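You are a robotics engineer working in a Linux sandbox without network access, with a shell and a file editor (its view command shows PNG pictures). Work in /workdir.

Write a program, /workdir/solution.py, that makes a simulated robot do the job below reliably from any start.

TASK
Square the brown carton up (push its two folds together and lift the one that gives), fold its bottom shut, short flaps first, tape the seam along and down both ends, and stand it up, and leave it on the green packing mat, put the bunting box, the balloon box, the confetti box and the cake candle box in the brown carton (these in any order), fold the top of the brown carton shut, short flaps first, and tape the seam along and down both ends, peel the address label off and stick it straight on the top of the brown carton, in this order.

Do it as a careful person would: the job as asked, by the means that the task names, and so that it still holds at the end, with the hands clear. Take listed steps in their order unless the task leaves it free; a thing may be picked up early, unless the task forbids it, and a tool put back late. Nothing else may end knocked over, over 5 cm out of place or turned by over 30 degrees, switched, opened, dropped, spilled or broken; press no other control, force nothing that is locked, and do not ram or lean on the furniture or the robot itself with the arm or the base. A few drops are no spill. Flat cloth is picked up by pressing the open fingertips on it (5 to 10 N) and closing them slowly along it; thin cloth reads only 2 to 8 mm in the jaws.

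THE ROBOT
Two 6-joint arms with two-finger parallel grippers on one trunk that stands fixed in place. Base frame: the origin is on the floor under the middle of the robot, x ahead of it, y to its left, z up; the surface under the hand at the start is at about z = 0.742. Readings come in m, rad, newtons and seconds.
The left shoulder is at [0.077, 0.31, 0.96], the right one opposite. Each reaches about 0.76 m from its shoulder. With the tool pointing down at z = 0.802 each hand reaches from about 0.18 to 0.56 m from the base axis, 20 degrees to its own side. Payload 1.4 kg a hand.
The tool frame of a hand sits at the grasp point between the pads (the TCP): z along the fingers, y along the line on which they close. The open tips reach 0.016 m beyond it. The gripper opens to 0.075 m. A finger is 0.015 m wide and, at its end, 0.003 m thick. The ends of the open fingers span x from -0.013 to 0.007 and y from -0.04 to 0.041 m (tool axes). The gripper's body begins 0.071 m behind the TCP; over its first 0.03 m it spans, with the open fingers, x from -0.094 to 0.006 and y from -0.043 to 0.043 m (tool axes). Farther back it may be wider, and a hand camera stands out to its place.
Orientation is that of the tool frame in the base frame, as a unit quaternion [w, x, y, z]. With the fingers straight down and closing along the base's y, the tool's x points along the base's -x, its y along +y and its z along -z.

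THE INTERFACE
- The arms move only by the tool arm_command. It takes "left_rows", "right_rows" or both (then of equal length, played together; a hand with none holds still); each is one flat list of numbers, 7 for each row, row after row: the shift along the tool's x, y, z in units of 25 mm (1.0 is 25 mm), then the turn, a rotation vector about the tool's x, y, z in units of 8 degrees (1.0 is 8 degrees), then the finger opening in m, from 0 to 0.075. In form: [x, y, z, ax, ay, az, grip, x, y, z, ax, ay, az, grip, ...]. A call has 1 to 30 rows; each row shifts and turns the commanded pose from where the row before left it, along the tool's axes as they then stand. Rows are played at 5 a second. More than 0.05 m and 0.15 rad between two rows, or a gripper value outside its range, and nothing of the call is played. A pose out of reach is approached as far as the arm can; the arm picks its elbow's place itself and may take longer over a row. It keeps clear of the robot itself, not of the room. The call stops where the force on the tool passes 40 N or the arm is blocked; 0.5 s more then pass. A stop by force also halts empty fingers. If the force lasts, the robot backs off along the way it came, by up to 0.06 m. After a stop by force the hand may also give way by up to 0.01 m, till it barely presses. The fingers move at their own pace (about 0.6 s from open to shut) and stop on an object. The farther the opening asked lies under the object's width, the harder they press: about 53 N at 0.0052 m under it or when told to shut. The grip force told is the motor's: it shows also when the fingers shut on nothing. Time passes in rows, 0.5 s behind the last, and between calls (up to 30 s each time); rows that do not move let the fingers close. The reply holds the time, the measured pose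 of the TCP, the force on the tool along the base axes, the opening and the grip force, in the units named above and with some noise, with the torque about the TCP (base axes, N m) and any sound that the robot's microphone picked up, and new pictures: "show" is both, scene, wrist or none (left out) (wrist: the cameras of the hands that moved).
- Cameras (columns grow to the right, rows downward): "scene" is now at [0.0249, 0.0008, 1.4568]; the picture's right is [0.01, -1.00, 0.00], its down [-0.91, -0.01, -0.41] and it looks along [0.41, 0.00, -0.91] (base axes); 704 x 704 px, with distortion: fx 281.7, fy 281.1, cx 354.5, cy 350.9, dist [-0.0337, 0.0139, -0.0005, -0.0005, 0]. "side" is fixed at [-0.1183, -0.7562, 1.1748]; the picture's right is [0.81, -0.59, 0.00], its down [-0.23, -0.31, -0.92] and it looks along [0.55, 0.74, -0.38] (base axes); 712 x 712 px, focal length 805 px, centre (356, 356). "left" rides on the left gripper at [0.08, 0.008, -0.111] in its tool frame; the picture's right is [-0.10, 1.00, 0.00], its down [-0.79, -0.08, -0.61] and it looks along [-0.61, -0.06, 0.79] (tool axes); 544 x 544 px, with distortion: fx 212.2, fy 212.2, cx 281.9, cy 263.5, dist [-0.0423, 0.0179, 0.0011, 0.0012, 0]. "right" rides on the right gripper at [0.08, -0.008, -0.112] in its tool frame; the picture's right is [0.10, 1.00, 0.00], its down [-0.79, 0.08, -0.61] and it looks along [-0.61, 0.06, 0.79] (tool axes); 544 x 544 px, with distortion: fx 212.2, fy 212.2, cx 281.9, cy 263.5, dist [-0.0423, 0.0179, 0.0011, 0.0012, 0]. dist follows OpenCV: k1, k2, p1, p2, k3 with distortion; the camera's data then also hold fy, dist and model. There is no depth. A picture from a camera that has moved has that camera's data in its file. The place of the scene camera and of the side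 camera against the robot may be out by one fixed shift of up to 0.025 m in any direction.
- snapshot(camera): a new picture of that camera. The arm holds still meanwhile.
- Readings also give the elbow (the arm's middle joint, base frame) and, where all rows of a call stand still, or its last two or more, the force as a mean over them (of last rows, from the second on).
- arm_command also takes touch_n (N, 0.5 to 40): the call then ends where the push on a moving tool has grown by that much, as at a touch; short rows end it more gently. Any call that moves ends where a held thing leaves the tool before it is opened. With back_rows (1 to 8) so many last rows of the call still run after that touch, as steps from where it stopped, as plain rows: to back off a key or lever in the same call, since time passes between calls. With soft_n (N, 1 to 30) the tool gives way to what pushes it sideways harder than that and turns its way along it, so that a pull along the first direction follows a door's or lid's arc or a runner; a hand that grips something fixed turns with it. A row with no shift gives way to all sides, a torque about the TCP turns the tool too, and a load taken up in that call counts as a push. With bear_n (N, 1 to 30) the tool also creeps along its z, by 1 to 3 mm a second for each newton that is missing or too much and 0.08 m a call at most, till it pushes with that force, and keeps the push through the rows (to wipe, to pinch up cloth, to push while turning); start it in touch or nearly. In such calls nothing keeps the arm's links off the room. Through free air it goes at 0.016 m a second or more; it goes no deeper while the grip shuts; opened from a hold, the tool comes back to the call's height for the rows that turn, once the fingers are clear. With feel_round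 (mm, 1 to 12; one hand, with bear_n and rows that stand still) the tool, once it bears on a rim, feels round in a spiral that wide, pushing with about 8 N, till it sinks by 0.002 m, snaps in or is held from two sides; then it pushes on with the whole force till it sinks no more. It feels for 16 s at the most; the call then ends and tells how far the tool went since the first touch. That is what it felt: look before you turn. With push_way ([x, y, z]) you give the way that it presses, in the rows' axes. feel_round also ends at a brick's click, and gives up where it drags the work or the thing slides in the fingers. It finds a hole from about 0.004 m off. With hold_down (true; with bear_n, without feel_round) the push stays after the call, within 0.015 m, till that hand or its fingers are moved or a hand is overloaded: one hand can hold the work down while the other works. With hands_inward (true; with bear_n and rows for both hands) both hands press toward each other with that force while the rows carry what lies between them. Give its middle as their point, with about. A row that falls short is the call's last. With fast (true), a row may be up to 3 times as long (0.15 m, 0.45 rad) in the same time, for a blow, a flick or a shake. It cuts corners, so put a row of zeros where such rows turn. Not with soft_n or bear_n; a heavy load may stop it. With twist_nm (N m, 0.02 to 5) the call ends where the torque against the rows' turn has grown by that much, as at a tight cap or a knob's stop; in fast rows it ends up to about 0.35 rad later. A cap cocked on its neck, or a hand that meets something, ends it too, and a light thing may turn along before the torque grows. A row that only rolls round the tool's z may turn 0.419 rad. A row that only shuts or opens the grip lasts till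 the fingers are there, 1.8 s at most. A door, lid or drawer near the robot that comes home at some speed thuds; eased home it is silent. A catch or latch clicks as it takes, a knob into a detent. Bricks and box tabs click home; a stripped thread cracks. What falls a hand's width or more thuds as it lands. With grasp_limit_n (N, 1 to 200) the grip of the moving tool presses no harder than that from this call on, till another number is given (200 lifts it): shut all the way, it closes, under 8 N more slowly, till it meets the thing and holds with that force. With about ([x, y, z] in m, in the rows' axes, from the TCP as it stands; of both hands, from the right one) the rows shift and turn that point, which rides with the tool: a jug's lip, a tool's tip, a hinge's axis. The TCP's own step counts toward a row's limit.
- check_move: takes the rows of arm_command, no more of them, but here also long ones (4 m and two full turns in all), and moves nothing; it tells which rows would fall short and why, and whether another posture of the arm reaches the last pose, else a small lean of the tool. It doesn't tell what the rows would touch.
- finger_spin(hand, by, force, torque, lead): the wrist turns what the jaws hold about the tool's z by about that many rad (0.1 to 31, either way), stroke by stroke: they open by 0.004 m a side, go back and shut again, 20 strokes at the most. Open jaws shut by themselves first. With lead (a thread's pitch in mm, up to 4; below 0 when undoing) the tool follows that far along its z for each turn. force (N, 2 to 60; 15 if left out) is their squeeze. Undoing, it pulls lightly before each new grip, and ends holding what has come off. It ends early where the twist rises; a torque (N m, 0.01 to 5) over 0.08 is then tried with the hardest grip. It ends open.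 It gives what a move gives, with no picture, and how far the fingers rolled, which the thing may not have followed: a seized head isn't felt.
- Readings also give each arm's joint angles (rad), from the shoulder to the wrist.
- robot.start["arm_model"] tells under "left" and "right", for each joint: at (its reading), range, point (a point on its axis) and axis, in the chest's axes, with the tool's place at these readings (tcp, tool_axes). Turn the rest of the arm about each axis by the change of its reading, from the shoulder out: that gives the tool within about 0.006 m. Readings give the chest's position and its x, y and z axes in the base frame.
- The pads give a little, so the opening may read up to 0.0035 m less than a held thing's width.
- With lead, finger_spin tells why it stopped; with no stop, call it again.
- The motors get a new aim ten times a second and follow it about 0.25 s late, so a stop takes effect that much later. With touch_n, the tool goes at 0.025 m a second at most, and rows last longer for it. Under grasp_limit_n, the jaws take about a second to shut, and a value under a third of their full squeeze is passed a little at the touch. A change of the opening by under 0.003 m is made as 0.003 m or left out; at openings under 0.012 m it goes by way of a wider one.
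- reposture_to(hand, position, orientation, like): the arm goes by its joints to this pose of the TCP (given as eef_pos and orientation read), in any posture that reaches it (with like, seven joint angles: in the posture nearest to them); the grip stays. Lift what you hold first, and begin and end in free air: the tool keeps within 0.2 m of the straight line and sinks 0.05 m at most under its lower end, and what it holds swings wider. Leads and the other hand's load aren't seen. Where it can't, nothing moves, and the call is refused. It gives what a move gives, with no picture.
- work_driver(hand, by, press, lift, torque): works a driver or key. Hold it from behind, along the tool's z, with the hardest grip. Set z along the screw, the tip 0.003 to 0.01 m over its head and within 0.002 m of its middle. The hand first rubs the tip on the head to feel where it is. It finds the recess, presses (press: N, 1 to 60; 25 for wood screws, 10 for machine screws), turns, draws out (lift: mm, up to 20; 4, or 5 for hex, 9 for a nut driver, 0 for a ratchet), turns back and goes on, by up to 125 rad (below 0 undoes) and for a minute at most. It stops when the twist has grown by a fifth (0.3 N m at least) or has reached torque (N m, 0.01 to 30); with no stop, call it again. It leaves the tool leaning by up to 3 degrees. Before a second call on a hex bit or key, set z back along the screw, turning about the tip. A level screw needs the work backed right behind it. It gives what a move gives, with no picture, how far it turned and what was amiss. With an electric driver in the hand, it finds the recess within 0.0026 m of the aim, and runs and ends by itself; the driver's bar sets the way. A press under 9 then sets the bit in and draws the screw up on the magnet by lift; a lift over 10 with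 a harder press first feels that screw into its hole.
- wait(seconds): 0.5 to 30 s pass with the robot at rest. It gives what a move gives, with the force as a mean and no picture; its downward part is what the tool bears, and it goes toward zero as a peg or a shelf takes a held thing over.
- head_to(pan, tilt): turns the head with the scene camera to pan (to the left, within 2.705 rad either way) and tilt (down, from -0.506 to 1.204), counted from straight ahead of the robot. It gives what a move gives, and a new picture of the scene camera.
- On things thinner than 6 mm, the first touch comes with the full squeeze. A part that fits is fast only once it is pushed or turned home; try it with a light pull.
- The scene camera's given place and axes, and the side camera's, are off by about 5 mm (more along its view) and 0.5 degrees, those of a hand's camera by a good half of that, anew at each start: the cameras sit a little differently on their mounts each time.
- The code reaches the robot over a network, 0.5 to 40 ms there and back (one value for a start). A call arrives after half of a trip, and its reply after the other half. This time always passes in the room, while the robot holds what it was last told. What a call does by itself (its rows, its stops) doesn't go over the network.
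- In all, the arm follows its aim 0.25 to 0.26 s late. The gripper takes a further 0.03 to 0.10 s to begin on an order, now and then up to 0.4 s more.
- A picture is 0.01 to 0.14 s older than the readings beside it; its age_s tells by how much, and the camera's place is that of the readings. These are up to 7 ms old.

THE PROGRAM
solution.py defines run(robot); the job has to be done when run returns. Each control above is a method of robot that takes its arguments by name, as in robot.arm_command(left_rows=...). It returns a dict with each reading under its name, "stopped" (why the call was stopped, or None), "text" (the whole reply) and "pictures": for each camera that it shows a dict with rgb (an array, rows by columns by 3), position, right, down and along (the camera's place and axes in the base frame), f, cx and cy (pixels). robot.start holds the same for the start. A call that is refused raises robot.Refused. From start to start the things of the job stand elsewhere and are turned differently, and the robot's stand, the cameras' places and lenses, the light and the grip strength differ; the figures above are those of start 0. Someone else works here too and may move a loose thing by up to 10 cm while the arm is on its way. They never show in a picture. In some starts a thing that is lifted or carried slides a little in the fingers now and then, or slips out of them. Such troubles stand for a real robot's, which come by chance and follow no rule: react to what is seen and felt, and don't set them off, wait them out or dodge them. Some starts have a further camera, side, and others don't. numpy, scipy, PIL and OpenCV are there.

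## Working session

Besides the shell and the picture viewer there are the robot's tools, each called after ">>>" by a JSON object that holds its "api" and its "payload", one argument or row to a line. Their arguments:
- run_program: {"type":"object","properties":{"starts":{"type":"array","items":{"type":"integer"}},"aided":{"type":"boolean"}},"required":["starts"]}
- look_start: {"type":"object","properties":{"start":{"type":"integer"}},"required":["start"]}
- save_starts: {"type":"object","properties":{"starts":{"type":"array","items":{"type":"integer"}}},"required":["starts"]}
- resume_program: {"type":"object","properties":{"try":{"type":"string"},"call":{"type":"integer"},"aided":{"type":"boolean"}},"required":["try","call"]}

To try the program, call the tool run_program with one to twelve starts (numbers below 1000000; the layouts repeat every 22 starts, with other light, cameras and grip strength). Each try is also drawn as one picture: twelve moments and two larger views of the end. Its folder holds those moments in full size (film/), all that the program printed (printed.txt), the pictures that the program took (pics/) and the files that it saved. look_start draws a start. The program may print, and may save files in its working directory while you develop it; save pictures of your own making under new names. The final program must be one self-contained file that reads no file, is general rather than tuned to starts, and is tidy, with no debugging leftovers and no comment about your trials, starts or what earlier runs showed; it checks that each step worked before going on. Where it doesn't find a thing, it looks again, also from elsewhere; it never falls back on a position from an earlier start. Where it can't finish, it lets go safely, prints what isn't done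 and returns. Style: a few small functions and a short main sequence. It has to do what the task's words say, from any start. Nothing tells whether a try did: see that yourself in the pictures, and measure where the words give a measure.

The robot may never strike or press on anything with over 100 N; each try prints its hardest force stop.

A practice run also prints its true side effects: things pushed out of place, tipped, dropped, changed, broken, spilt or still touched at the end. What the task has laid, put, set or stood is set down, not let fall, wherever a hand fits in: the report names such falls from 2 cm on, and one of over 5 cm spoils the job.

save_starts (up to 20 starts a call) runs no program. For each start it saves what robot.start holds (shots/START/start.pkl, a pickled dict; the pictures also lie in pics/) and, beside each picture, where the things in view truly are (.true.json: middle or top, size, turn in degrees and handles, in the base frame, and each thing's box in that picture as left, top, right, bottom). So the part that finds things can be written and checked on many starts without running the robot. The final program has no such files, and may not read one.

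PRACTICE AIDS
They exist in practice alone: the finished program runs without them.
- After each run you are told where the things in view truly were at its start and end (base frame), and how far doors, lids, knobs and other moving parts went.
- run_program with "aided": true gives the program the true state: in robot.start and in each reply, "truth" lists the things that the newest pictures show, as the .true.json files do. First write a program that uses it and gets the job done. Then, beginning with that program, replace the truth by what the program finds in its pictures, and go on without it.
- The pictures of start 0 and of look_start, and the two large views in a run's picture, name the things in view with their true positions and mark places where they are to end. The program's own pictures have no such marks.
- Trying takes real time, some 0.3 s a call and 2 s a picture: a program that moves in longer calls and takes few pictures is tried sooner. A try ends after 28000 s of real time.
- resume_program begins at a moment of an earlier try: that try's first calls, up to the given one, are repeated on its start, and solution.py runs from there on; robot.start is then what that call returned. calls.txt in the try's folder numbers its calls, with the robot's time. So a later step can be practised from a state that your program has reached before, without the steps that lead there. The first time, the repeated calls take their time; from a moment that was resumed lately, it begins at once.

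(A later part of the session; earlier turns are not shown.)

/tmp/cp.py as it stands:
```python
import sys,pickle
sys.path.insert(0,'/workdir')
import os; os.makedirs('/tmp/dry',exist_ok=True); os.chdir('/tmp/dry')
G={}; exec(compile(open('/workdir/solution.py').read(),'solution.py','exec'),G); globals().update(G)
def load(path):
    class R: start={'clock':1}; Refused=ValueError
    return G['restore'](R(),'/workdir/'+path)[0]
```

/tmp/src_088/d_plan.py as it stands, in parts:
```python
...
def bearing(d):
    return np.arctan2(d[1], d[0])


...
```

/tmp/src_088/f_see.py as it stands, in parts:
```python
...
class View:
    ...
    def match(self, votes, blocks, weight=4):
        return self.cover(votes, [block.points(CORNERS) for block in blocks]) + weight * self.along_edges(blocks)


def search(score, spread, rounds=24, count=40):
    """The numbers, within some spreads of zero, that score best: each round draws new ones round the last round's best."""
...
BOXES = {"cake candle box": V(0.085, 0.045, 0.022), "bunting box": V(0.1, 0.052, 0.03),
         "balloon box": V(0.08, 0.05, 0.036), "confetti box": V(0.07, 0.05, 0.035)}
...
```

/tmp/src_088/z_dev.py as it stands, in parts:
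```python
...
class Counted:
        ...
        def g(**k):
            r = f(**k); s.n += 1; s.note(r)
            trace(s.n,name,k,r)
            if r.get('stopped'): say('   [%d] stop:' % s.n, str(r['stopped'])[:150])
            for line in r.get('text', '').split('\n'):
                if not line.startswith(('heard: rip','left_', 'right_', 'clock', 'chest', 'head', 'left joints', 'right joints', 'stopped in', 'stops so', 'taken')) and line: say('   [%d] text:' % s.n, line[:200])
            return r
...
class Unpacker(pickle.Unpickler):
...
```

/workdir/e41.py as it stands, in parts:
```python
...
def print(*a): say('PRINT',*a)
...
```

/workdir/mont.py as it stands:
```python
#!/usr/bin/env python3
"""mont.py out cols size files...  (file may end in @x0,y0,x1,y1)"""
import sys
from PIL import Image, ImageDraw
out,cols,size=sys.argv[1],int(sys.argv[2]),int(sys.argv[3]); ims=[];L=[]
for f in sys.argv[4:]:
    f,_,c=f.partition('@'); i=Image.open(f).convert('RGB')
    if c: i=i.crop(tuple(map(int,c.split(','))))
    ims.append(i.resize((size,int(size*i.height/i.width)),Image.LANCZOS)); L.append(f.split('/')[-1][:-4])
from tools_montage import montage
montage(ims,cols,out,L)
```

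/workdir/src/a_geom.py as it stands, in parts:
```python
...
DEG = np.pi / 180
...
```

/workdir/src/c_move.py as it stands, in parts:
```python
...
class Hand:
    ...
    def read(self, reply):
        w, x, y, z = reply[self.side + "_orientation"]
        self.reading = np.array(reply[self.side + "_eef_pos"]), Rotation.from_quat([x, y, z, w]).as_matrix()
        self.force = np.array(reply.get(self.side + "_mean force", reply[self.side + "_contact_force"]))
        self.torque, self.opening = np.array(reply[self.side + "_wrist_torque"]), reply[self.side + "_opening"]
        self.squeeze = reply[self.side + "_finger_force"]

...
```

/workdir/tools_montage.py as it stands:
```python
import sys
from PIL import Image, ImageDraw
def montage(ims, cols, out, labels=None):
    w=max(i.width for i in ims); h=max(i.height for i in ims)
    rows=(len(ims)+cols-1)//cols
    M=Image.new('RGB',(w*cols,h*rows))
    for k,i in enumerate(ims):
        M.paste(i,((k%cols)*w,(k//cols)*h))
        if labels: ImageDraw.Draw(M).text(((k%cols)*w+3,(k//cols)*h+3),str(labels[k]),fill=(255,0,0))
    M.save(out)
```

View /tmp/m.png

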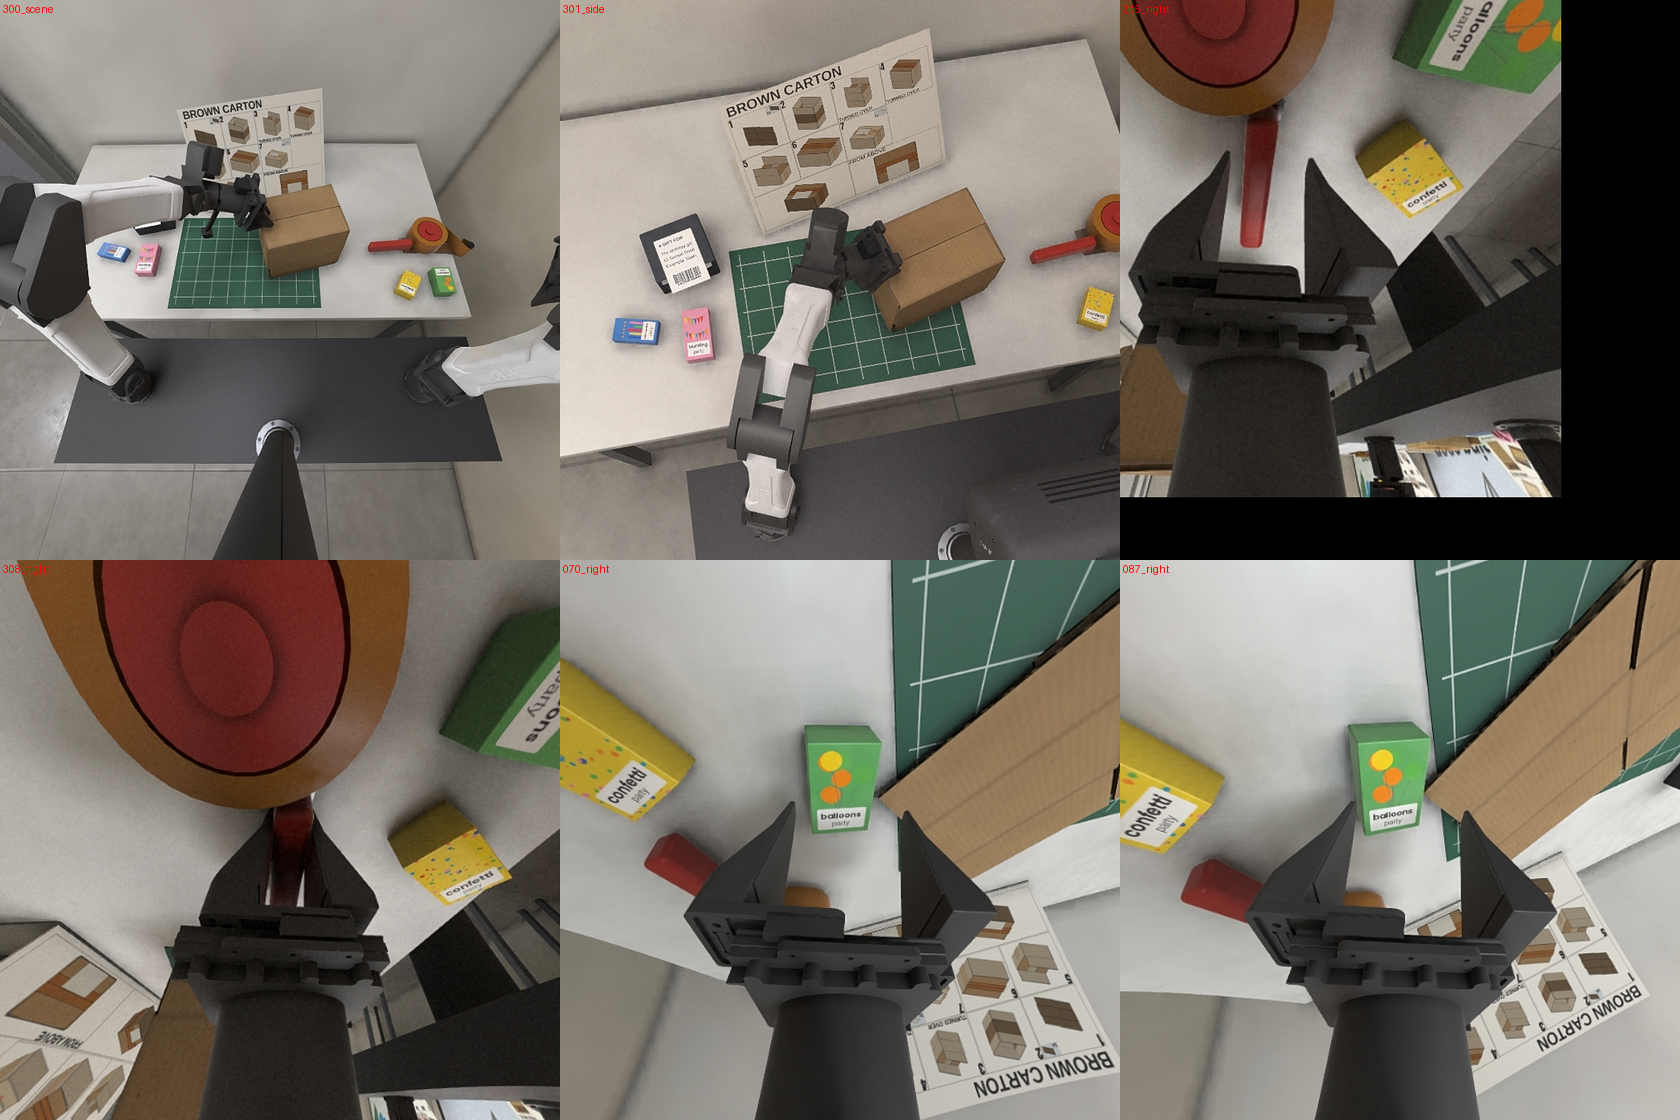

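```bash
cd /workdir && P=runs/090_start25/pics; ./mont.py /tmp/m.png 2 700 $P/321_scene.png@180,80,640,540 $P/322_side.png; python3 - <<'E'
exec(open('/tmp/cp.py').read())
st=Unpacker(open('/workdir/runs/090_start25/cp_18.pkl','rb')).load(); _print(st['truth']['red tape gun'])
E
```

```text
{'name': 'red tape gun', 'centre': [0.482, -0.426, 0.864], 'size': [0.307, 0.125, 0.058], 'yaw': -84.0, 'tilt': 2, 'foot_top_z': [0.831, 0.897], 'handles': [[0.455, -0.335, 0.866]]}
```

View /tmp/m.png

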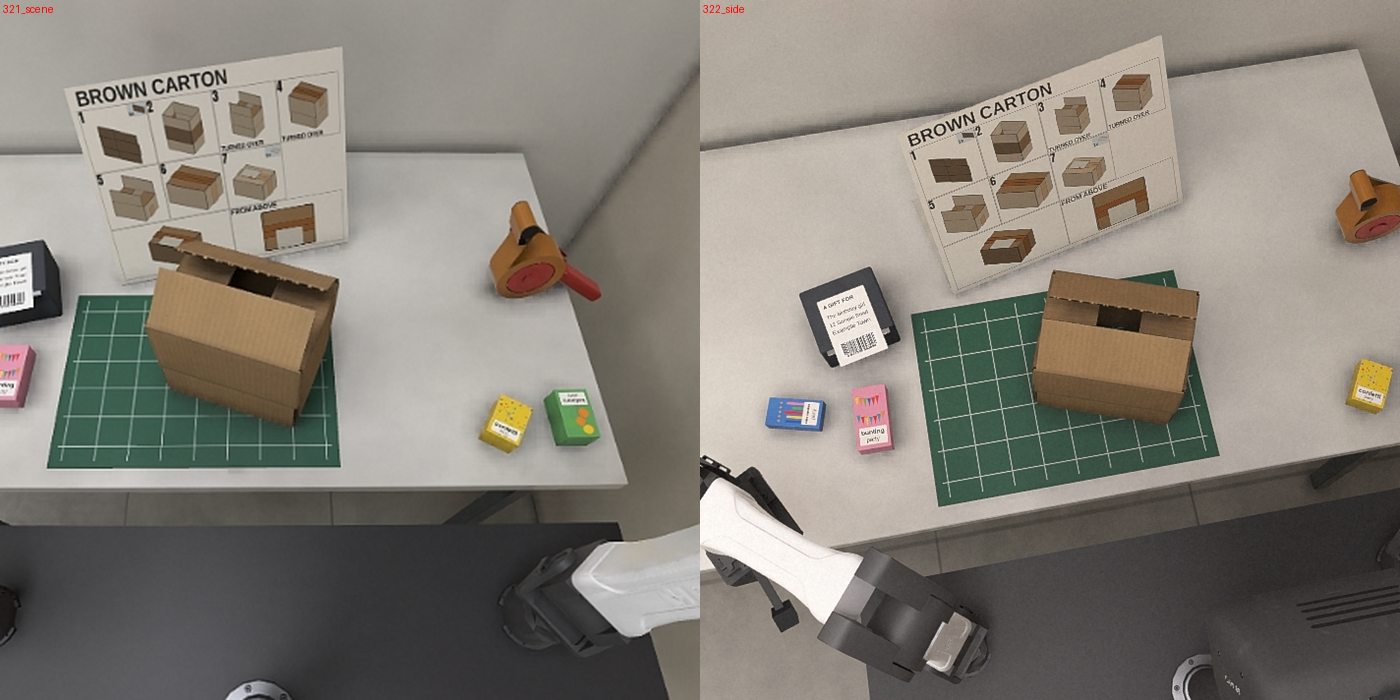

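```bash
cd /workdir && for d in runs/0[89]*_start*; do [ -f $d/log.txt ] || continue; n=$(grep -c "^> " $d/log.txt); [ $n -lt 3 ] && continue; echo "$d steps $n $(grep -c DONE $d/log.txt) : $(grep -A2 "held thing left" $d/log.txt | grep -o "^   \[[0-9]*\]\|'[a-z_]*'" | grep -v "'g'\|'move'\|'play'\|lambda" | tr '\n' ' ' | tr -d "'")"; done | grep -v ": $"; ls -d runs/0[89]*_start* | cut -d_ -f1 | uniq -c | tr '\n' ' '
```

```text
runs/085_start0 steps 34 0 :    [33] make_room set_aside take_box 
runs/085_start2 steps 22 0 :    [35] make_room set_aside take_box 
runs/085_start4 steps 26 0 :    [87] make_room set_aside take_box    [100] make_room set_aside take_box 
runs/088_start11 steps 32 0 :    [585] close seal tape 
runs/088_start12 steps 22 0 :    [312] close seal tape set_down travel 
runs/088_start14 steps 37 0 :    [588] close seal tape travel 
runs/088_start15 steps 25 0 :    [368] close seal tape 
runs/088_start8 steps 26 0 :    [310] close seal tape    [326] close move_gun 
runs/088_start9 steps 41 0 :    [689] close seal tape 
runs/090_start23 steps 12 0 :    [59] make_room set_aside take_box 
runs/090_start24 steps 35 0 :    [334]    [334]    [433] fill stow travel 
runs/090_start25 steps 17 0 :    [144] close move_gun    [278] close seal tape settle 
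      1 runs/080       1 runs/081       1 runs/082       1 runs/083       1 runs/084       8 runs/085       1 runs/086       1 runs/087      10 runs/088       1 runs/089      12 runs/090       1 runs/091       1 runs/093       1 runs/094       1 runs/095       1 runs/096       1 runs/097 
```

```bash
cd /workdir && for s in 43 42 41 24; do echo "== $s"; grep -n "PRINT\|stop:\|strip\|seat\|^> " runs/090_start$s/log.txt | cut -c1-170 | sed 's/the commanded pose.*//' | awk '/^[0-9]+:> /{printf "%s ", $2; next} {print "\n   " $0}' ; echo; done
```

```text
== 43
set_aside raise_flap shift fold_walls shift fold_walls move_gun upend fold_right fold_left slide tuck fold_long tape 
   81:   [225] stop: stopped in row 4 (right hand): the force on the tool passed its limit at 49 N (the readings are from after the stop); 

   82:PRINT a move was stopped: looking again
fold_long tape 
   100:   [272] stop: stopped in row 4 (right hand): the force on the tool passed its limit at 53 N (the readings are from after the stop); 

   101:PRINT a move was stopped: looking again
fold_long tape 
   121:   seat 0.946 47647 47266

   124:   strip True [{'rip'}, {'rip'}, {'rip'}, {'rip'}, {'rip'}] {'rip'} last z -56
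lay_over upend spread stow stow stow stow slide fold_right fold_left tuck fold_long tape 
   213:   seat 0.956 47325 47043

   216:   strip True [{'rip'}, {'rip'}, {'rip'}, {'rip'}, {'rip'}] {'snap', 'rip'} last z -54
put_label move_gun 
== 42
set_aside raise_flap shift fold_walls fold_walls shift fold_walls move_gun upend fold_right fold_left slide tuck fold_long tape 
   91:   seat 0.849 50526 44588

   94:   strip False [set(), set(), set(), set(), set()] set() last z -55
move_gun fold_long tape 
   112:   seat 0.947 49247 48163

   115:   strip True [{'rip'}, {'rip'}, {'rip'}, {'rip'}, {'rip'}] {'rip'} last z -56
lay_over upend spread stow stow stow stow slide fold_right fold_left tuck fold_long tape 
   203:   seat 0.949 49411 48725

   206:   strip True [{'rip'}, {'rip'}, {'rip'}, {'rip'}, {'rip'}] {'snap', 'rip'} last z -58
put_label move_gun 
== 41
set_aside set_aside raise_flap shift fold_walls shift fold_walls shift fold_walls shift fold_walls shift fold_walls shift fold_walls move_gun upend fold_right slide fold_left tuck fold_long tape 
   132:   seat 0.960 46991 46602

   136:PRINT a move fell short: looking again

   149:PRINT the gun doesn't show: looking again
fold_long tape 
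   162:   seat 0.957 46867 45978

   165:   strip True [{'rip'}, {'rip'}, {'rip'}, {'rip'}, {'rip'}] {'rip'} last z -54
lay_over 
   176:PRINT the carton isn't between the hands: looking again
lay_over upend spread stow stow stow stow slide fold_right fold_left tuck fold_long tape 
   262:   seat 0.962 47039 46278

   266:   strip True [{'rip'}, {'rip'}, {'rip'}, {'rip'}, {'rip'}] {'snap', 'rip'} last z -57
put_label move_gun 
== 24
set_aside set_aside raise_flap shift fold_walls shift fold_walls move_gun upend slide fold_right fold_right slide fold_right fold_left tuck fold_long tape 
   104:   seat 0.955 43568 42300

   107:   strip True [{'rip'}, {'rip'}, {'rip'}, {'rip'}, set()] {'rip'} last z -59

   109:   [334] stop: stopped in row 22 (right hand): the held thing left the tool; 

   111:PRINT a move was stopped: looking again
lay_over upend spread stow stow stow 
   156:   [433] stop: stopped in row 5 (right hand): the held thing left the tool; 

   157:PRINT a move was stopped: looking again
slide stow stow move_gun slide fold_right fold_left tuck fold_long tape 
   221:   seat 0.960 44885 43799

   225:   strip True [{'rip'}, {'rip'}, {'rip'}, {'rip'}, set()] {'snap', 'rip'} last z -60
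put_label 
   245:PRINT the label doesn't show: looking again

   252:PRINT the label doesn't show: looking again

   259:PRINT the label doesn't show: looking again

   266:PRINT the label doesn't show: looking again

   273:PRINT the label doesn't show: looking again

   280:PRINT the label doesn't show: looking again

   287:PRINT the label doesn't show: looking again
```

```bash
cd /workdir && sed -n 215,228p runs/090_start43/trace.txt | cut -c1-200; sed -n 76,84p runs/090_start43/log.txt | cut -c1-200; python3 - <<'E'
exec(open('/tmp/cp.py').read())
import glob
for cp in sorted(glob.glob('/workdir/runs/090_start43/cp_*.pkl'))[8:19]:
    st=Unpacker(open(cp,'rb')).load(); g=st['rig']['things']['gun']; t=st['truth']['red tape gun']
    _print(cp[-9:],st['n'],g.p-st['rig']['off'],round(bearing(g.R[:,0])/DEG),t['centre'],t['yaw'],t['tilt'],t['handles'],{k[:4]:(b.p[:2]-st['rig']['off'][:2]).round(3) for k,b in st['rig']['things'].items() if k in BOXES and b.p[1]<0})
E
ls runs/090_start43/pics | grep right.png | tr '\n' ' '
```

```text
215 442s close/seal/fold_long rows21 | L tip [438  19 922] f [ 0  0 15] o 0.0339 
216 444s close/seal/fold_long rows5 | R tip [419 -86 966] f [ 1  1 -1] o 0.0000 
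217 447s seal/park/travel rows15 | R tip [ 201 -501  974] f [1 0 0] o 0.0000 
218 0s seal/see/head_view snapshot scene 
219 0s seen_log/true_carton/tell snapshot side 
220 453s close/seal/tape rows14 | L tip [455 -54 914] f [ 1  0 22] o 0.0339 
221 457s take_gun/reach_for/travel rows17 | R tip [ 463 -390  811] f [-1  0  0] o 0.0360 
222 458s take_gun/reach_for/settle rows2 | R tip [ 463 -390  796] f [ 0 -1  0] o 0.0360 
223 459s take_gun/reach_for/settle rows2 | R tip [ 462 -389  793] f [1 0 0] o 0.0360 
224 0s take_gun/reach_for/look snapshot right 
225 461s seal/tape/take_gun rows4 | R tip [ 459 -390  784] f [-2  2 15] o 0.0360 
226 462s withdraw rows3 | L tip [462 -65 932] f [-1  1  6] o 0.0492 
227 463s withdraw rows5 | L tip [460 -59 972] f [ 0 -1  0] o 0.0492 
228 464s withdraw rows3 | R tip [ 457 -392  784] f [-2  2 16] o 0.0507 
[214] long in L [0.457 0.033 0.933] [0. 1. 6.] R [ 0.435 -0.07   0.929] [-2. -1. 21.] C [0.397, -0.072, 0.868] y-75.0 t90 bB=90 fB=90 lB=90 lwall=87 rB=90 rwall=87
[219] C [0.394, -0.073, 0.868] y-75.0 t90 bB=90 fB=90 fT=3 lB=90 lwall=87 rB=90
     guess d [1 1 0] yaw -0.2 skew 0.6 flaps [] | fit d [0 1 0] yaw -0.3 skew 0.6 flaps [] misfit 0.005
> tape
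   wrist gun 0.84 False
   [225] stop: stopped in row 4 (right hand): the force on the tool passed its limit at 49 N (the readings are from after the stop); the commanded pose is now the me
PRINT a move was stopped: looking again
!! trouble a move was stopped ['<lambda>', 'close', 'seal', 'g', 'tape', 'take_gun', 'move', 'move', 'play', 'play']
[235] C [0.35, 0.052, 0.868] y-120.0 t90
cp_08.pkl 104 [ 0.6   -0.285  0.769] 19 [0.6, -0.285, 0.769] 20.0 0 [[0.518, -0.332, 0.769]] {'conf': array([ 0.379, -0.388]), 'ball': array([ 0.376, -0.298])}
cp_09.pkl 119 [ 0.491 -0.429  0.769] -84 [0.494, -0.429, 0.769] -85.0 0 [[0.468, -0.337, 0.769]] {'conf': array([ 0.379, -0.388]), 'ball': array([ 0.376, -0.298])}
cp_10.pkl 130 [ 0.491 -0.429  0.769] -84 [0.494, -0.429, 0.769] -85.0 0 [[0.468, -0.337, 0.769]] {'conf': array([ 0.379, -0.388]), 'ball': array([ 0.376, -0.298])}
cp_11.pkl 149 [ 0.491 -0.429  0.769] -84 [0.494, -0.429, 0.769] -85.0 0 [[0.468, -0.337, 0.769]] {'conf': array([ 0.379, -0.388]), 'ball': array([ 0.376, -0.298])}
cp_12.pkl 175 [ 0.491 -0.429  0.769] -84 [0.494, -0.429, 0.769] -85.0 0 [[0.468, -0.337, 0.769]] {'conf': array([ 0.379, -0.388]), 'ball': array([ 0.376, -0.298])}
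cp_13.pkl 185 [ 0.491 -0.429  0.769] -84 [0.494, -0.429, 0.769] -85.0 0 [[0.468, -0.337, 0.769]] {'conf': array([ 0.379, -0.388]), 'ball': array([ 0.376, -0.298])}
cp_14.pkl 208 [ 0.491 -0.429  0.769] -84 [0.494, -0.429, 0.769] -85.0 0 [[0.468, -0.337, 0.769]] {'conf': array([ 0.379, -0.388]), 'ball': array([ 0.376, -0.298])}
cp_15.pkl 235 [ 0.491 -0.429  0.769] -84 [0.498, -0.43, 0.769] -86.0 0 [[0.474, -0.338, 0.769]] {'conf': array([ 0.379, -0.388]), 'ball': array([ 0.376, -0.298])}
cp_16.pkl 255 [ 0.491 -0.429  0.769] -84 [0.498, -0.43, 0.769] -86.0 0 [[0.474, -0.338, 0.769]] {'conf': array([ 0.379, -0.388]), 'ball': array([ 0.376, -0.298])}
cp_17.pkl 282 [ 0.498 -0.432  0.769] -87 [0.501, -0.432, 0.769] -88.0 0 [[0.481, -0.339, 0.769]] {'conf': array([ 0.379, -0.388]), 'ball': array([ 0.376, -0.298])}
cp_18.pkl 302 [ 0.498 -0.432  0.769] -87 [0.501, -0.432, 0.769] -88.0 0 [[0.481, -0.339, 0.769]] {'conf': array([ 0.379, -0.388]), 'ball': array([ 0.376, -0.298])}
000_right.png 021_right.png 023_right.png 025_right.png 028_right.png 030_right.png 037_right.png 133_right.png 255_right.png 303_right.png 351_right.png 354_right.png 360_right.png 484_right.png 501_right.png 610_right.png 613_right.png 619_right.png 693_right.png 
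```

```bash
cd /workdir && sed -n 18,88p runs/090_start41/log.txt | grep -v "== cp\|confirm" | cut -c1-200; sed -n 128,160p runs/090_start41/log.txt | cut -c1-220;  sed -n 170,180p runs/090_start41/log.txt | cut -c1-220; sed -n 60,97p src/h_square.py
```

```text
[71] C [0.428, -0.014, 0.744] y-46.0 t0
     guess d [0 0 0] yaw -0.2 skew 0.0 flaps [0] | fit d [2 1 0] yaw 0.0 skew 0.0 flaps [0] misfit 0.002
> shift
[81] C [0.488, 0.032, 0.744] y-88.0 t0
     guess d [ 1 -7  0] yaw -1.9 skew 0.0 flaps [-3] | fit d [2 0 0] yaw -0.0 skew 0.0 flaps [0] misfit 0.006
> fold_walls
[89] folded L [ 0.368 -0.039  0.752] [-3. -0. 15.] R [ 0.482 -0.09   0.894] [ 2. -1. -0.] C [0.486, 0.036, 0.744] y-86.0 t0 bB=-32 rwall=86
[95] C [0.486, 0.036, 0.744] y-86.0 t0
     guess d [ 2 -3  2] yaw -1.7 skew 1.8 flaps [1] | fit d [2 2 0] yaw -0.0 skew 0.0 flaps [0] misfit 0.003
> shift
[105] C [0.482, -0.068, 0.744] y-90.0 t0 bB=-32 rwall=28
     guess d [ 9 -1  1] yaw -0.0 skew 0.9 flaps [1] | fit d [ 1  1 -2] yaw -0.2 skew -1.5 flaps [-1] misfit 0.003
> fold_walls
[113] folded L [ 0.357 -0.021  0.748] [-8.  2. 19.] R [ 0.456 -0.076  0.836] [-0.  1.  0.] C [0.507, -0.086, 0.744] y-96.0 t0 bB=-32 lwall=6 rwall=6
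[119] C [0.507, -0.087, 0.744] y-97.0 t0 bB=-32 rwall=6
     guess d [-15  89  66] yaw 6.6 skew 79.5 flaps [-1] | fit d [ 2  0 -2] yaw -0.2 skew -1.0 flaps [0] misfit 0.003
> shift
[129] C [0.493, 0.019, 0.744] y-91.0 t0
     guess d [0 6 0] yaw 0.9 skew 0.2 flaps [0] | fit d [2 0 0] yaw -0.0 skew 0.0 flaps [0] misfit 0.001
> fold_walls
[137] folded L [ 0.37  -0.046  0.751] [-5. -1. 17.] R [ 0.482 -0.103  0.894] [-0. -2. -2.] C [0.493, 0.019, 0.744] y-91.0 t0 bB=-32 rwall=88
[143] C [0.493, 0.019, 0.744] y-91.0 t0
     guess d [2 1 1] yaw -0.4 skew 0.7 flaps [-1] | fit d [2 2 0] yaw -0.0 skew 0.0 flaps [0] misfit 0.003
> shift
[153] C [0.485, -0.07, 0.744] y-90.0 t0 bB=-32 rwall=30
     guess d [6 0 0] yaw 0.0 skew 0.5 flaps [0] | fit d [ 2  1 -2] yaw 0.3 skew -2.0 flaps [0] misfit 0.003
> fold_walls
[161] folded L [ 0.366 -0.021  0.751] [ 1. -0. 15.] R [ 0.461 -0.077  0.837] [ 0. -0.  1.] C [0.511, -0.087, 0.744] y-96.0 t0 bB=-32 fT=1 lwall=7 rwall=7
[167] C [0.511, -0.087, 0.744] y-96.0 t0 bB=-32 rwall=9
     guess d [-16  88  62] yaw 6.4 skew 76.8 flaps [0] | fit d [ 2  0 -2] yaw -0.1 skew -1.4 flaps [0] misfit 0.002
> shift
[177] C [0.493, 0.019, 0.744] y-91.0 t0
     guess d [0 6 0] yaw 1.4 skew 0.2 flaps [0] | fit d [3 0 0] yaw -0.0 skew 0.0 flaps [0] misfit 0.001
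> fold_walls
[186] folded L [ 0.371 -0.046  0.751] [-2.  0. 16.] R [ 0.481 -0.103  0.894] [-1. -2. -0.] C [0.493, 0.019, 0.744] y-91.0 t0 bB=-32 rwall=88
[192] C [0.493, 0.019, 0.744] y-91.0 t0
     guess d [ 3 -1 -2] yaw 0.1 skew -1.9 flaps [-2] | fit d [2 1 0] yaw 0.0 skew 0.0 flaps [0] misfit 0.003
> shift
[202] C [0.481, -0.067, 0.744] y-89.0 t0 bB=-32 rwall=32
     guess d [10 -2  1] yaw -0.7 skew 1.2 flaps [2] | fit d [ 3  0 -2] yaw 0.2 skew -1.9 flaps [1] misfit 0.003
> fold_walls
[210] folded L [ 0.363 -0.022  0.751] [ 0.  0. 14.] R [ 0.469 -0.075  0.853] [ -4. -12.  14.] C [0.497, -0.054, 0.744] y-88.0 t0 bB=-32 fT=1 rwall=135
[216] C [0.497, -0.054, 0.744] y-88.0 t0
     guess d [-13  -3   0] yaw -1.6 skew 6.3 flaps [-2] | fit d [ 2 -1 -1] yaw 0.4 skew 0.0 flaps [0] misfit 0.003
> move_gun
   wrist gun 0.88 False
   refind gun (np.float64(0.6857765673559482), array([ 0.491, -0.423,  0.769])) (np.float64(0.8907647818864209), array([ 0.485, -0.426,  0.769]))
[232] C [0.497, -0.054, 0.744] y-88.0 t0
     guess d [ 2 -1  0] yaw 0.5 skew 0.4 flaps [0] | fit d [ 3 -1  0] yaw 0.5 skew 0.0 flaps [0] misfit 0.003
> upend
     guess d [1 2 0] yaw -0.1 skew 0.6 flaps [] | fit d [2 1 0] yaw -0.4 skew 0.6 flaps [] misfit 0.004
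> tape
   wrist gun 0.84 False
   gun: aim 3 read 4 true centre 2 handle 4 roller~-0 f 0
   seat 0.960 46991 46602
   gun: aim 3 read 3 true centre 4 handle 7 roller~1 f 8
   gun: aim 3 read 4 true centre 8 handle 10 roller~4 f 6
   [374] text: left hand out of reach, approached as far as the arm can: row 2 (row 2: the arm would meet the other arm; short by 0.008 m and 0.0 rad)
PRINT a move fell short: looking again
!! trouble a move fell short ['<lambda>', 'close', 'seal', 'g', 'tape', 'hold_down', 'move', 'move', 'play', 'play']
   [378] text: right hand out of reach, approached as far as the arm can: row 5 (row 5: the arm would meet the other arm; short by 0.01 m and 0.0 rad)
   [381] text: heard: snap
   refind gun False None
[384] C [0.414, -0.086, 0.868] y-71.0 t90
     guess d [1 1 0] yaw 0.2 skew 0.0 flaps [] | fit d [1 0 0] yaw -0.0 skew 0.0 flaps [] misfit 0.003
== cp 24 call 384
   refind gun False None
   refind gun False None
   refind gun False None
   refind gun False None
   refind gun False None
PRINT the gun doesn't show: looking again
!! trouble the gun doesn't show ['<lambda>', 'close', 'make_room', 'thing']
   refind gun False (np.float64(0.8899942979374916), array([ 0.478, -0.426,  0.769]))
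[404] C [0.414, -0.086, 0.868] y-71.0 t90
     guess d [1 0 0] yaw -0.1 skew 0.0 flaps [] | fit d [1 0 0] yaw -0.0 skew 0.0 flaps [] misfit 0.003
== cp 25 call 404
> fold_long
[410] long in L [0.463 0.028 0.932] [ 0. -0.  6.] R [ 0.442 -0.079  0.928] [-1. -1. 21.] C [0.422, -0.083, 0.868] y-71.0 t90 bB=90 fB=90 fT=-4 lB=90 lwall=87 rB=90 rwall=87
[415] C [0.413, -0.086, 0.868] y-71.0 t90 bB=90 fB=90 fT=3 lB=90 lwall=87 rB=90 rwall=87
     guess d [2 0 0] yaw -0.3 skew 0.6 flaps [] | fit d [ 2 -1  0] yaw -0.9 skew 0.6 flaps [] misfit 0.004
> tape
   wrist gun 0.84 False
== cp 26 call 465
   tape [0.71 0.69 0.69 0.68 0.69 0.7  0.69 0.68 0.4  0.39 0.4  0.39 0.39 0.39 0.39 0.38]
== cp 27 call 466
> lay_over
   confirm 0.003
[475] squeezed L [0.393 0.033 0.911] [-5. 12. -0.] R [ 0.463 -0.192  0.905] [  6. -13.   1.] C [0.416, -0.088, 0.87] y-71.0 t90 bB=90 fB=90 lB=90 lwall=87 rB=90 rwall=87
PRINT the carton isn't between the hands: looking again
!! trouble the carton isn't between the hands ['stand_up', 'g', 'lay_over', 'squeeze', 'along']
[484] C [0.306, 0.025, 0.868] y-121.0 t90 rB=90 rwall=87
     guess d [120 -46   1] yaw 49.3 skew 0.6 flaps [] | fit d [1 0 1] yaw -0.1 skew 0.6 flaps [] misfit 0.004
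== cp 28 call 484
    return goal


def fold_walls(rig, carton, angle):
    """Hold the lower layer down, push the free fold toward the other and lift it along its arc up to angle."""
    left, right = rig.hands
    (u, v, _), things = carton.R.T, list(rig.things.values())
    flat = carton.skew < 20 * DEG
    pins = [tips(carton.spot(0.074 if flat else -0.035, -0.098, 0.001), lean(bearing(v) / DEG - turn, 38, 90))
            for turn in ((15, 10, 20) if flat else (5, 15, 25))]
    before, pin = choose(left, [[backed(pin, 0.055), pin] for pin in pins], things, enough=0.015)

    def on_wall(a, R, off=0.0):
        along, out = u * np.cos(a) + Z * np.sin(a), u * np.sin(a) - Z * np.cos(a)
        return tips(carton.spot(LONG / 2, 0, 0) + along * 0.135 + out * (0.006 + off), R)

    def arc(R):
        angles = np.linspace(max(carton.skew, 8 * DEG), angle, 12)
        start = [tips(carton.spot(0.275, 0, -0.0005), R), pushing(tips(carton.spot(0.249, 0, -0.0005), R), -4 * u)]
        if not flat:
            start = [raised(on_wall(carton.skew, R, 0.01), -0.0)] * 2
            start[0] = (start[0][0] + 0.04 * u, R, 0.0)
        return start + [pushing(on_wall(a, R), 3.5 * (Z * np.cos(a) - u * np.sin(a))) for a in angles]

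    path = choose(right, [arc(rot(Z * turn * DEG) @ frame(-Z * np.sin(pitch * DEG) - u * np.cos(pitch * DEG), -v))
                          for pitch in ((50, 45) if flat else (35, 40)) for turn in (0, -20, -40)], things, bodies(left, [pin]))
    rig.travel(right, raised(path[0], 0.02), carton.blocks())
    rig.travel(left, before, carton.blocks())
    rig.move({left: [raised(pin, 0.005), pin, pushing(pin, -15 * Z + 3 * v)]}, speed=0.08)
    rig.settle({right: path[0]})
    rig.move({right: path[1:]}, speed=0.07, rest=1)
    tell(rig, 'folded')  # DEV
    back = np.linspace(angle, max(angle - 72 * DEG, 15 * DEG), 7)
    rig.move({right: [on_wall(a, path[0][1]) for a in back] + [(on_wall(back[-1], path[0][1])[0] + 0.05 * u, path[0][1])]}, speed=0.1)
    rig.move({left: [pin, raised(pin, 0.005), before]}, speed=0.1)
    return carton.but(skew=angle - 57 * DEG)
```

```bash
cd /workdir && sed -n 226,236p runs/090_start43/trace.txt | cut -c1-200; echo; sed -n 467,484p runs/090_start41/trace.txt | cut -c1-200; echo; sed -n 283,288p runs/090_start25/trace.txt | cut -c1-200; echo;  sed -n 370,384p runs/090_start41/trace.txt | cut -c1-230; sed -n 98,104p src/h_square.py
```

```text
226 462s withdraw rows3 | L tip [462 -65 932] f [-1  1  6] o 0.0492 
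227 463s withdraw rows5 | L tip [460 -59 972] f [ 0 -1  0] o 0.0492 
228 464s withdraw rows3 | R tip [ 457 -392  784] f [-2  2 16] o 0.0507 
229 466s withdraw rows5 | R tip [ 457 -389  824] f [ 0 -1 -1] o 0.0507 
230 471s park/travel rows21 | L tip [ 182  499 1009] f [1 0 0] o 0.0492 
231 472s park/reset reposture_to 
232 476s park/travel rows17 | R tip [ 202 -502  968] f [-1 -1  0] o 0.0507 
233 476s park/reset reposture_to 
234 0s see/head_view snapshot scene 
235 0s seen_log/true_carton/tell snapshot side 
236 494s carry/squeeze/travel rows16 | L tip [477 135 883] f [-2  0 -1] o 0.0003 

467 979s lay_over/squeeze/travel rows15 | L tip [388  56 892] f [2 1 0] o 0.0000 
468 983s lay_over/squeeze/travel rows15 | R tip [ 475 -211  896] f [-1  0  0] o 0.0000 
469 984s lay_over/squeeze/settle rows2 | L tip [388  56 893] f [0 0 0] o 0.0000 | R tip [ 475 -211  896] f [-1  0  0] o 0.0000 
470 985s lay_over/squeeze/settle rows2 | L tip [389  54 895] f [-1  0  0] o 0.0000 | R tip [ 476 -212  894] f [-1  1  0] o 0.0000 
471 0s squeeze/confirm/head_view snapshot scene 
472 986s stand_up/lay_over/squeeze rows4 | L tip [399  26 898] f [-1  1  0] o 0.0000 | R tip [ 468 -184  893] f [ 2 -2  0] o 0.0000 
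473 988s lay_over/squeeze/along rows5 | L tip [402  21 905] f [-5 12  0] o 0.0000 | R tip [ 463 -177  898] f [  6 -13   1] o 0.0000 
474 0s lay_over/squeeze/tell snapshot side 
475 0s lay_over/squeeze/tell snapshot scene 
476 991s lay_over/squeeze/along rows12 | L tip [407  67 968] f [-1  3  0] o 0.0000 | R tip [ 406 -121  965] f [ 1 -3  0] o 0.0000 
477 992s withdraw rows3 | L tip [407  67 968] f [1 0 0] o 0.0150 
478 993s withdraw rows5 | L tip [ 407   67 1026] f [ 0 -1 -1] o 0.0150 
479 994s withdraw rows3 | R tip [ 405 -118  967] f [1 0 0] o 0.0150 
480 996s withdraw rows6 | R tip [ 406 -119 1025] f [ 0  0 -1] o 0.0150 
481 1000s park/travel rows15 | L tip [201 499 974] f [0 0 0] o 0.0150 
482 1004s park/travel rows15 | R tip [ 201 -499  977] f [1 0 1] o 0.0150 
483 0s see/head_view snapshot scene 
484 0s seen_log/true_carton/tell snapshot side 

283 560s park/travel rows21 | L tip [ 182  503 1011] f [1 0 1] o 0.0491 
284 561s park/reset reposture_to 
285 565s park/travel rows15 | R tip [ 200 -499  973] f [-1  0  0] o 0.0150 
286 565s park/reset reposture_to 
287 0s see/head_view snapshot scene 
288 0s seen_log/true_carton/tell snapshot side 

370 795s seal/tape/stretch rows11 | R tip [ 420  188 1034] f [-1 -2  2] o 0.0218 roller s 97 x 4 z 10 rise 23 tq -0.71 tilt -0.1 yaw -0.6 heard: rip, rip
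371 0s seal/tape/gun_log snapshot scene 
372 0s seal/tape/gun_log snapshot side 
373 800s tape/hold_down/travel rows19 | L tip [424 -80 964] f [0 0 1] o 0.0000 
374 801s seal/tape/hold_down rows13 | L tip [425 -80 952] f [-1  0  0] o 0.0000 
375 803s withdraw rows3 | L tip [424 -80 951] f [-1  1  0] o 0.0150 
376 804s withdraw rows5 | L tip [ 425  -80 1009] f [ 0  0 -1] o 0.0150 
377 805s withdraw rows4 | R tip [ 423  187 1037] f [ 0  0 -4] o 0.0218 roller s 96 x 6 z 13 rise 23 tq 0.28 tilt 0.0 yaw -0.9 
378 807s withdraw rows6 | R tip [ 423  187 1073] f [-1  2 -5] o 0.0218 roller s 96 x 6 z 49 rise 23 tq 0.31 tilt 0.1 yaw -0.9 
379 815s park/travel rows30 | L tip [202 501 973] f [0 2 0] o 0.0150 
380 816s park/reset reposture_to 
381 823s park/travel rows29 | R tip [ 202 -503  974] f [ 0 -1 -3] o 0.0218 roller s -170 x -505 z 72 rise 180 tq -0.16 tilt 89.8 yaw 0.2 heard: snap
382 824s park/reset reposture_to 
383 0s see/head_view snapshot scene 
384 0s seen_log/true_carton/tell snapshot side 
def squeeze(rig, steps, spot):
    """Take the carton through the steps between two fingertips that press on its end walls, at this spot from its middle."""
    carton, things = steps[0], list(rig.things.values())

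    def pressing(hand, share, turn, pitch):
        way = []
        for step in steps:
```

```bash
cd /workdir && python3 - <<'E'
import glob,re
for d in sorted(glob.glob('runs/08[58]_*')+glob.glob('runs/090_*')):
    L=open(d+'/log.txt').read().split('\n'); out=[]
    for i,l in enumerate(L):
        if l.startswith('> fold_walls'):
            prev=[x for x in L[:i] if re.match(r'\[\d+\] C ',x)][-1]; nxt=[x for x in L[i:i+6] if 'folded' in x]
            f=lambda s:(re.search(r'[rl]wall=(\d+)',s) or [0,'?'])[1]
            out.append('%s>%s'%(f(prev),f(nxt[0]) if nxt else 'X'))
    print(d[5:],' '.join(out))
E
sed -n 105,116p runs/090_start41/trace.txt | cut -c1-200; sed -n 202,212p runs/090_start41/trace.txt | cut -c1-200
```

```text
085_start0 ?>87 30>135
085_start1 ?>87 ?>135
085_start2 ?>87 ?>135
085_start3 ?>87 ?>90 ?>135
085_start4 ?>88 ?>89 ?>135
085_start5 ?>86 ?>135
085_start6 ?>86 29>135
085_start7 ?>87 ?>135
088_start10 ?>86 28>135
088_start11 ?>88 ?>88 ?>135
088_start12 ?>87 ?>135
088_start13 ?>87 ?>90 ?>135
088_start14 ?>87 ?>135
088_start15 ?>87 ?>90 ?>135
088_start16 ?>87 30>135
088_start17 ?>87 ?>90 ?>135
088_start8 ?>88 ?>90 ?>135
088_start9 ?>88 ?>89 32>135
090_start22 ?>87 29>135
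090_start23 
090_start24 ?>87 ?>135
090_start25 ?>88 ?>90 ?>135
090_start26 ?>87 ?>135
090_start27 ?>86 ?>135
090_start28 ?>87 30>135
090_start29 ?>87 ?>135
090_start40 ?>87 ?>135
090_start41 ?>86 28>6 ?>88 30>7 ?>88 32>135
090_start42 ?>88 ?>89 ?>135
090_start43 ?>87 ?>135
105 0s seen_log/true_carton/tell snapshot side 
106 208s square_up/fold_walls/travel rows11 | R tip [ 471 -341  813] f [-1  0  1] o 0.0000 
107 214s square_up/fold_walls/travel rows24 | L tip [335 -13 781] f [-1  1  1] o 0.0000 
108 216s square_up/fold_walls rows9 | L tip [368 -26 738] f [-9  1 21] o 0.0000 
109 217s square_up/fold_walls/settle rows2 | R tip [ 471 -340  793] f [0 2 0] o 0.0000 
110 218s square_up/fold_walls/settle rows2 | R tip [ 471 -339  792] f [0 0 0] o 0.0000 
111 224s square_up/fold_walls rows28 | R tip [464 -67 825] f [0 1 0] o 0.0000 
112 0s square_up/fold_walls/tell snapshot side 
113 0s square_up/fold_walls/tell snapshot scene 
114 228s square_up/fold_walls rows16 | R tip [ 471 -272  871] f [-2  0  0] o 0.0000 
115 230s square_up/fold_walls rows7 | L tip [335 -13 780] f [ 0 -1 -2] o 0.0000 
116 236s park/travel rows27 | L tip [199 500 974] f [-1 -1 -1] o 0.0000 
202 0s seen_log/true_carton/tell snapshot side 
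203 480s square_up/fold_walls/travel rows11 | R tip [ 476 -336  819] f [0 1 1] o 0.0000 
204 486s square_up/fold_walls/travel rows24 | L tip [335 -14 780] f [0 0 0] o 0.0000 
205 488s square_up/fold_walls rows9 | L tip [371 -30 740] f [-5  0 18] o 0.0000 
206 489s square_up/fold_walls/settle rows2 | R tip [ 476 -337  799] f [0 0 1] o 0.0000 
207 490s square_up/fold_walls/settle rows2 | R tip [ 476 -336  798] f [0 0 0] o 0.0000 
208 496s square_up/fold_walls rows28 | R tip [477 -65 843] f [ -4 -12  14] o 0.0000 
209 0s square_up/fold_walls/tell snapshot side 
210 0s square_up/fold_walls/tell snapshot scene 
211 500s square_up/fold_walls rows16 | R tip [ 477 -270  871] f [0 0 0] o 0.0000 
212 502s square_up/fold_walls rows7 | L tip [336 -16 779] f [ 1  0 -2] o 0.0000 
```

```bash
cd /workdir && P=runs/090_start41/pics; ls $P | grep png | awk -F_ '$1>=110 && $1<245' | tr '\n' ' '; 
```

```text
110_scene.png 116_scene.png 117_side.png 119_scene.png 127_scene.png 128_side.png 136_side.png 137_scene.png 143_scene.png 144_side.png 147_scene.png 155_scene.png 156_side.png 164_side.png 165_scene.png 170_scene.png 171_side.png 173_scene.png 180_scene.png 181_side.png 189_side.png 190_scene.png 195_scene.png 196_side.png 199_scene.png 206_scene.png 207_side.png 216_side.png 217_scene.png 222_scene.png 223_side.png 225_scene.png 232_scene.png 233_side.png 240_side.png 241_scene.png 
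```

```bash
cd /workdir && P=runs/090_start41/pics; ./mont.py /tmp/m.png 3 600 $P/127_scene.png@280,220,520,460 $P/137_scene.png@280,220,520,460 $P/241_scene.png@280,220,520,460 $P/128_side.png@150,200,600,650 $P/136_side.png@150,200,600,650 $P/240_side.png@150,200,600,650
```

```text
(no output)
```

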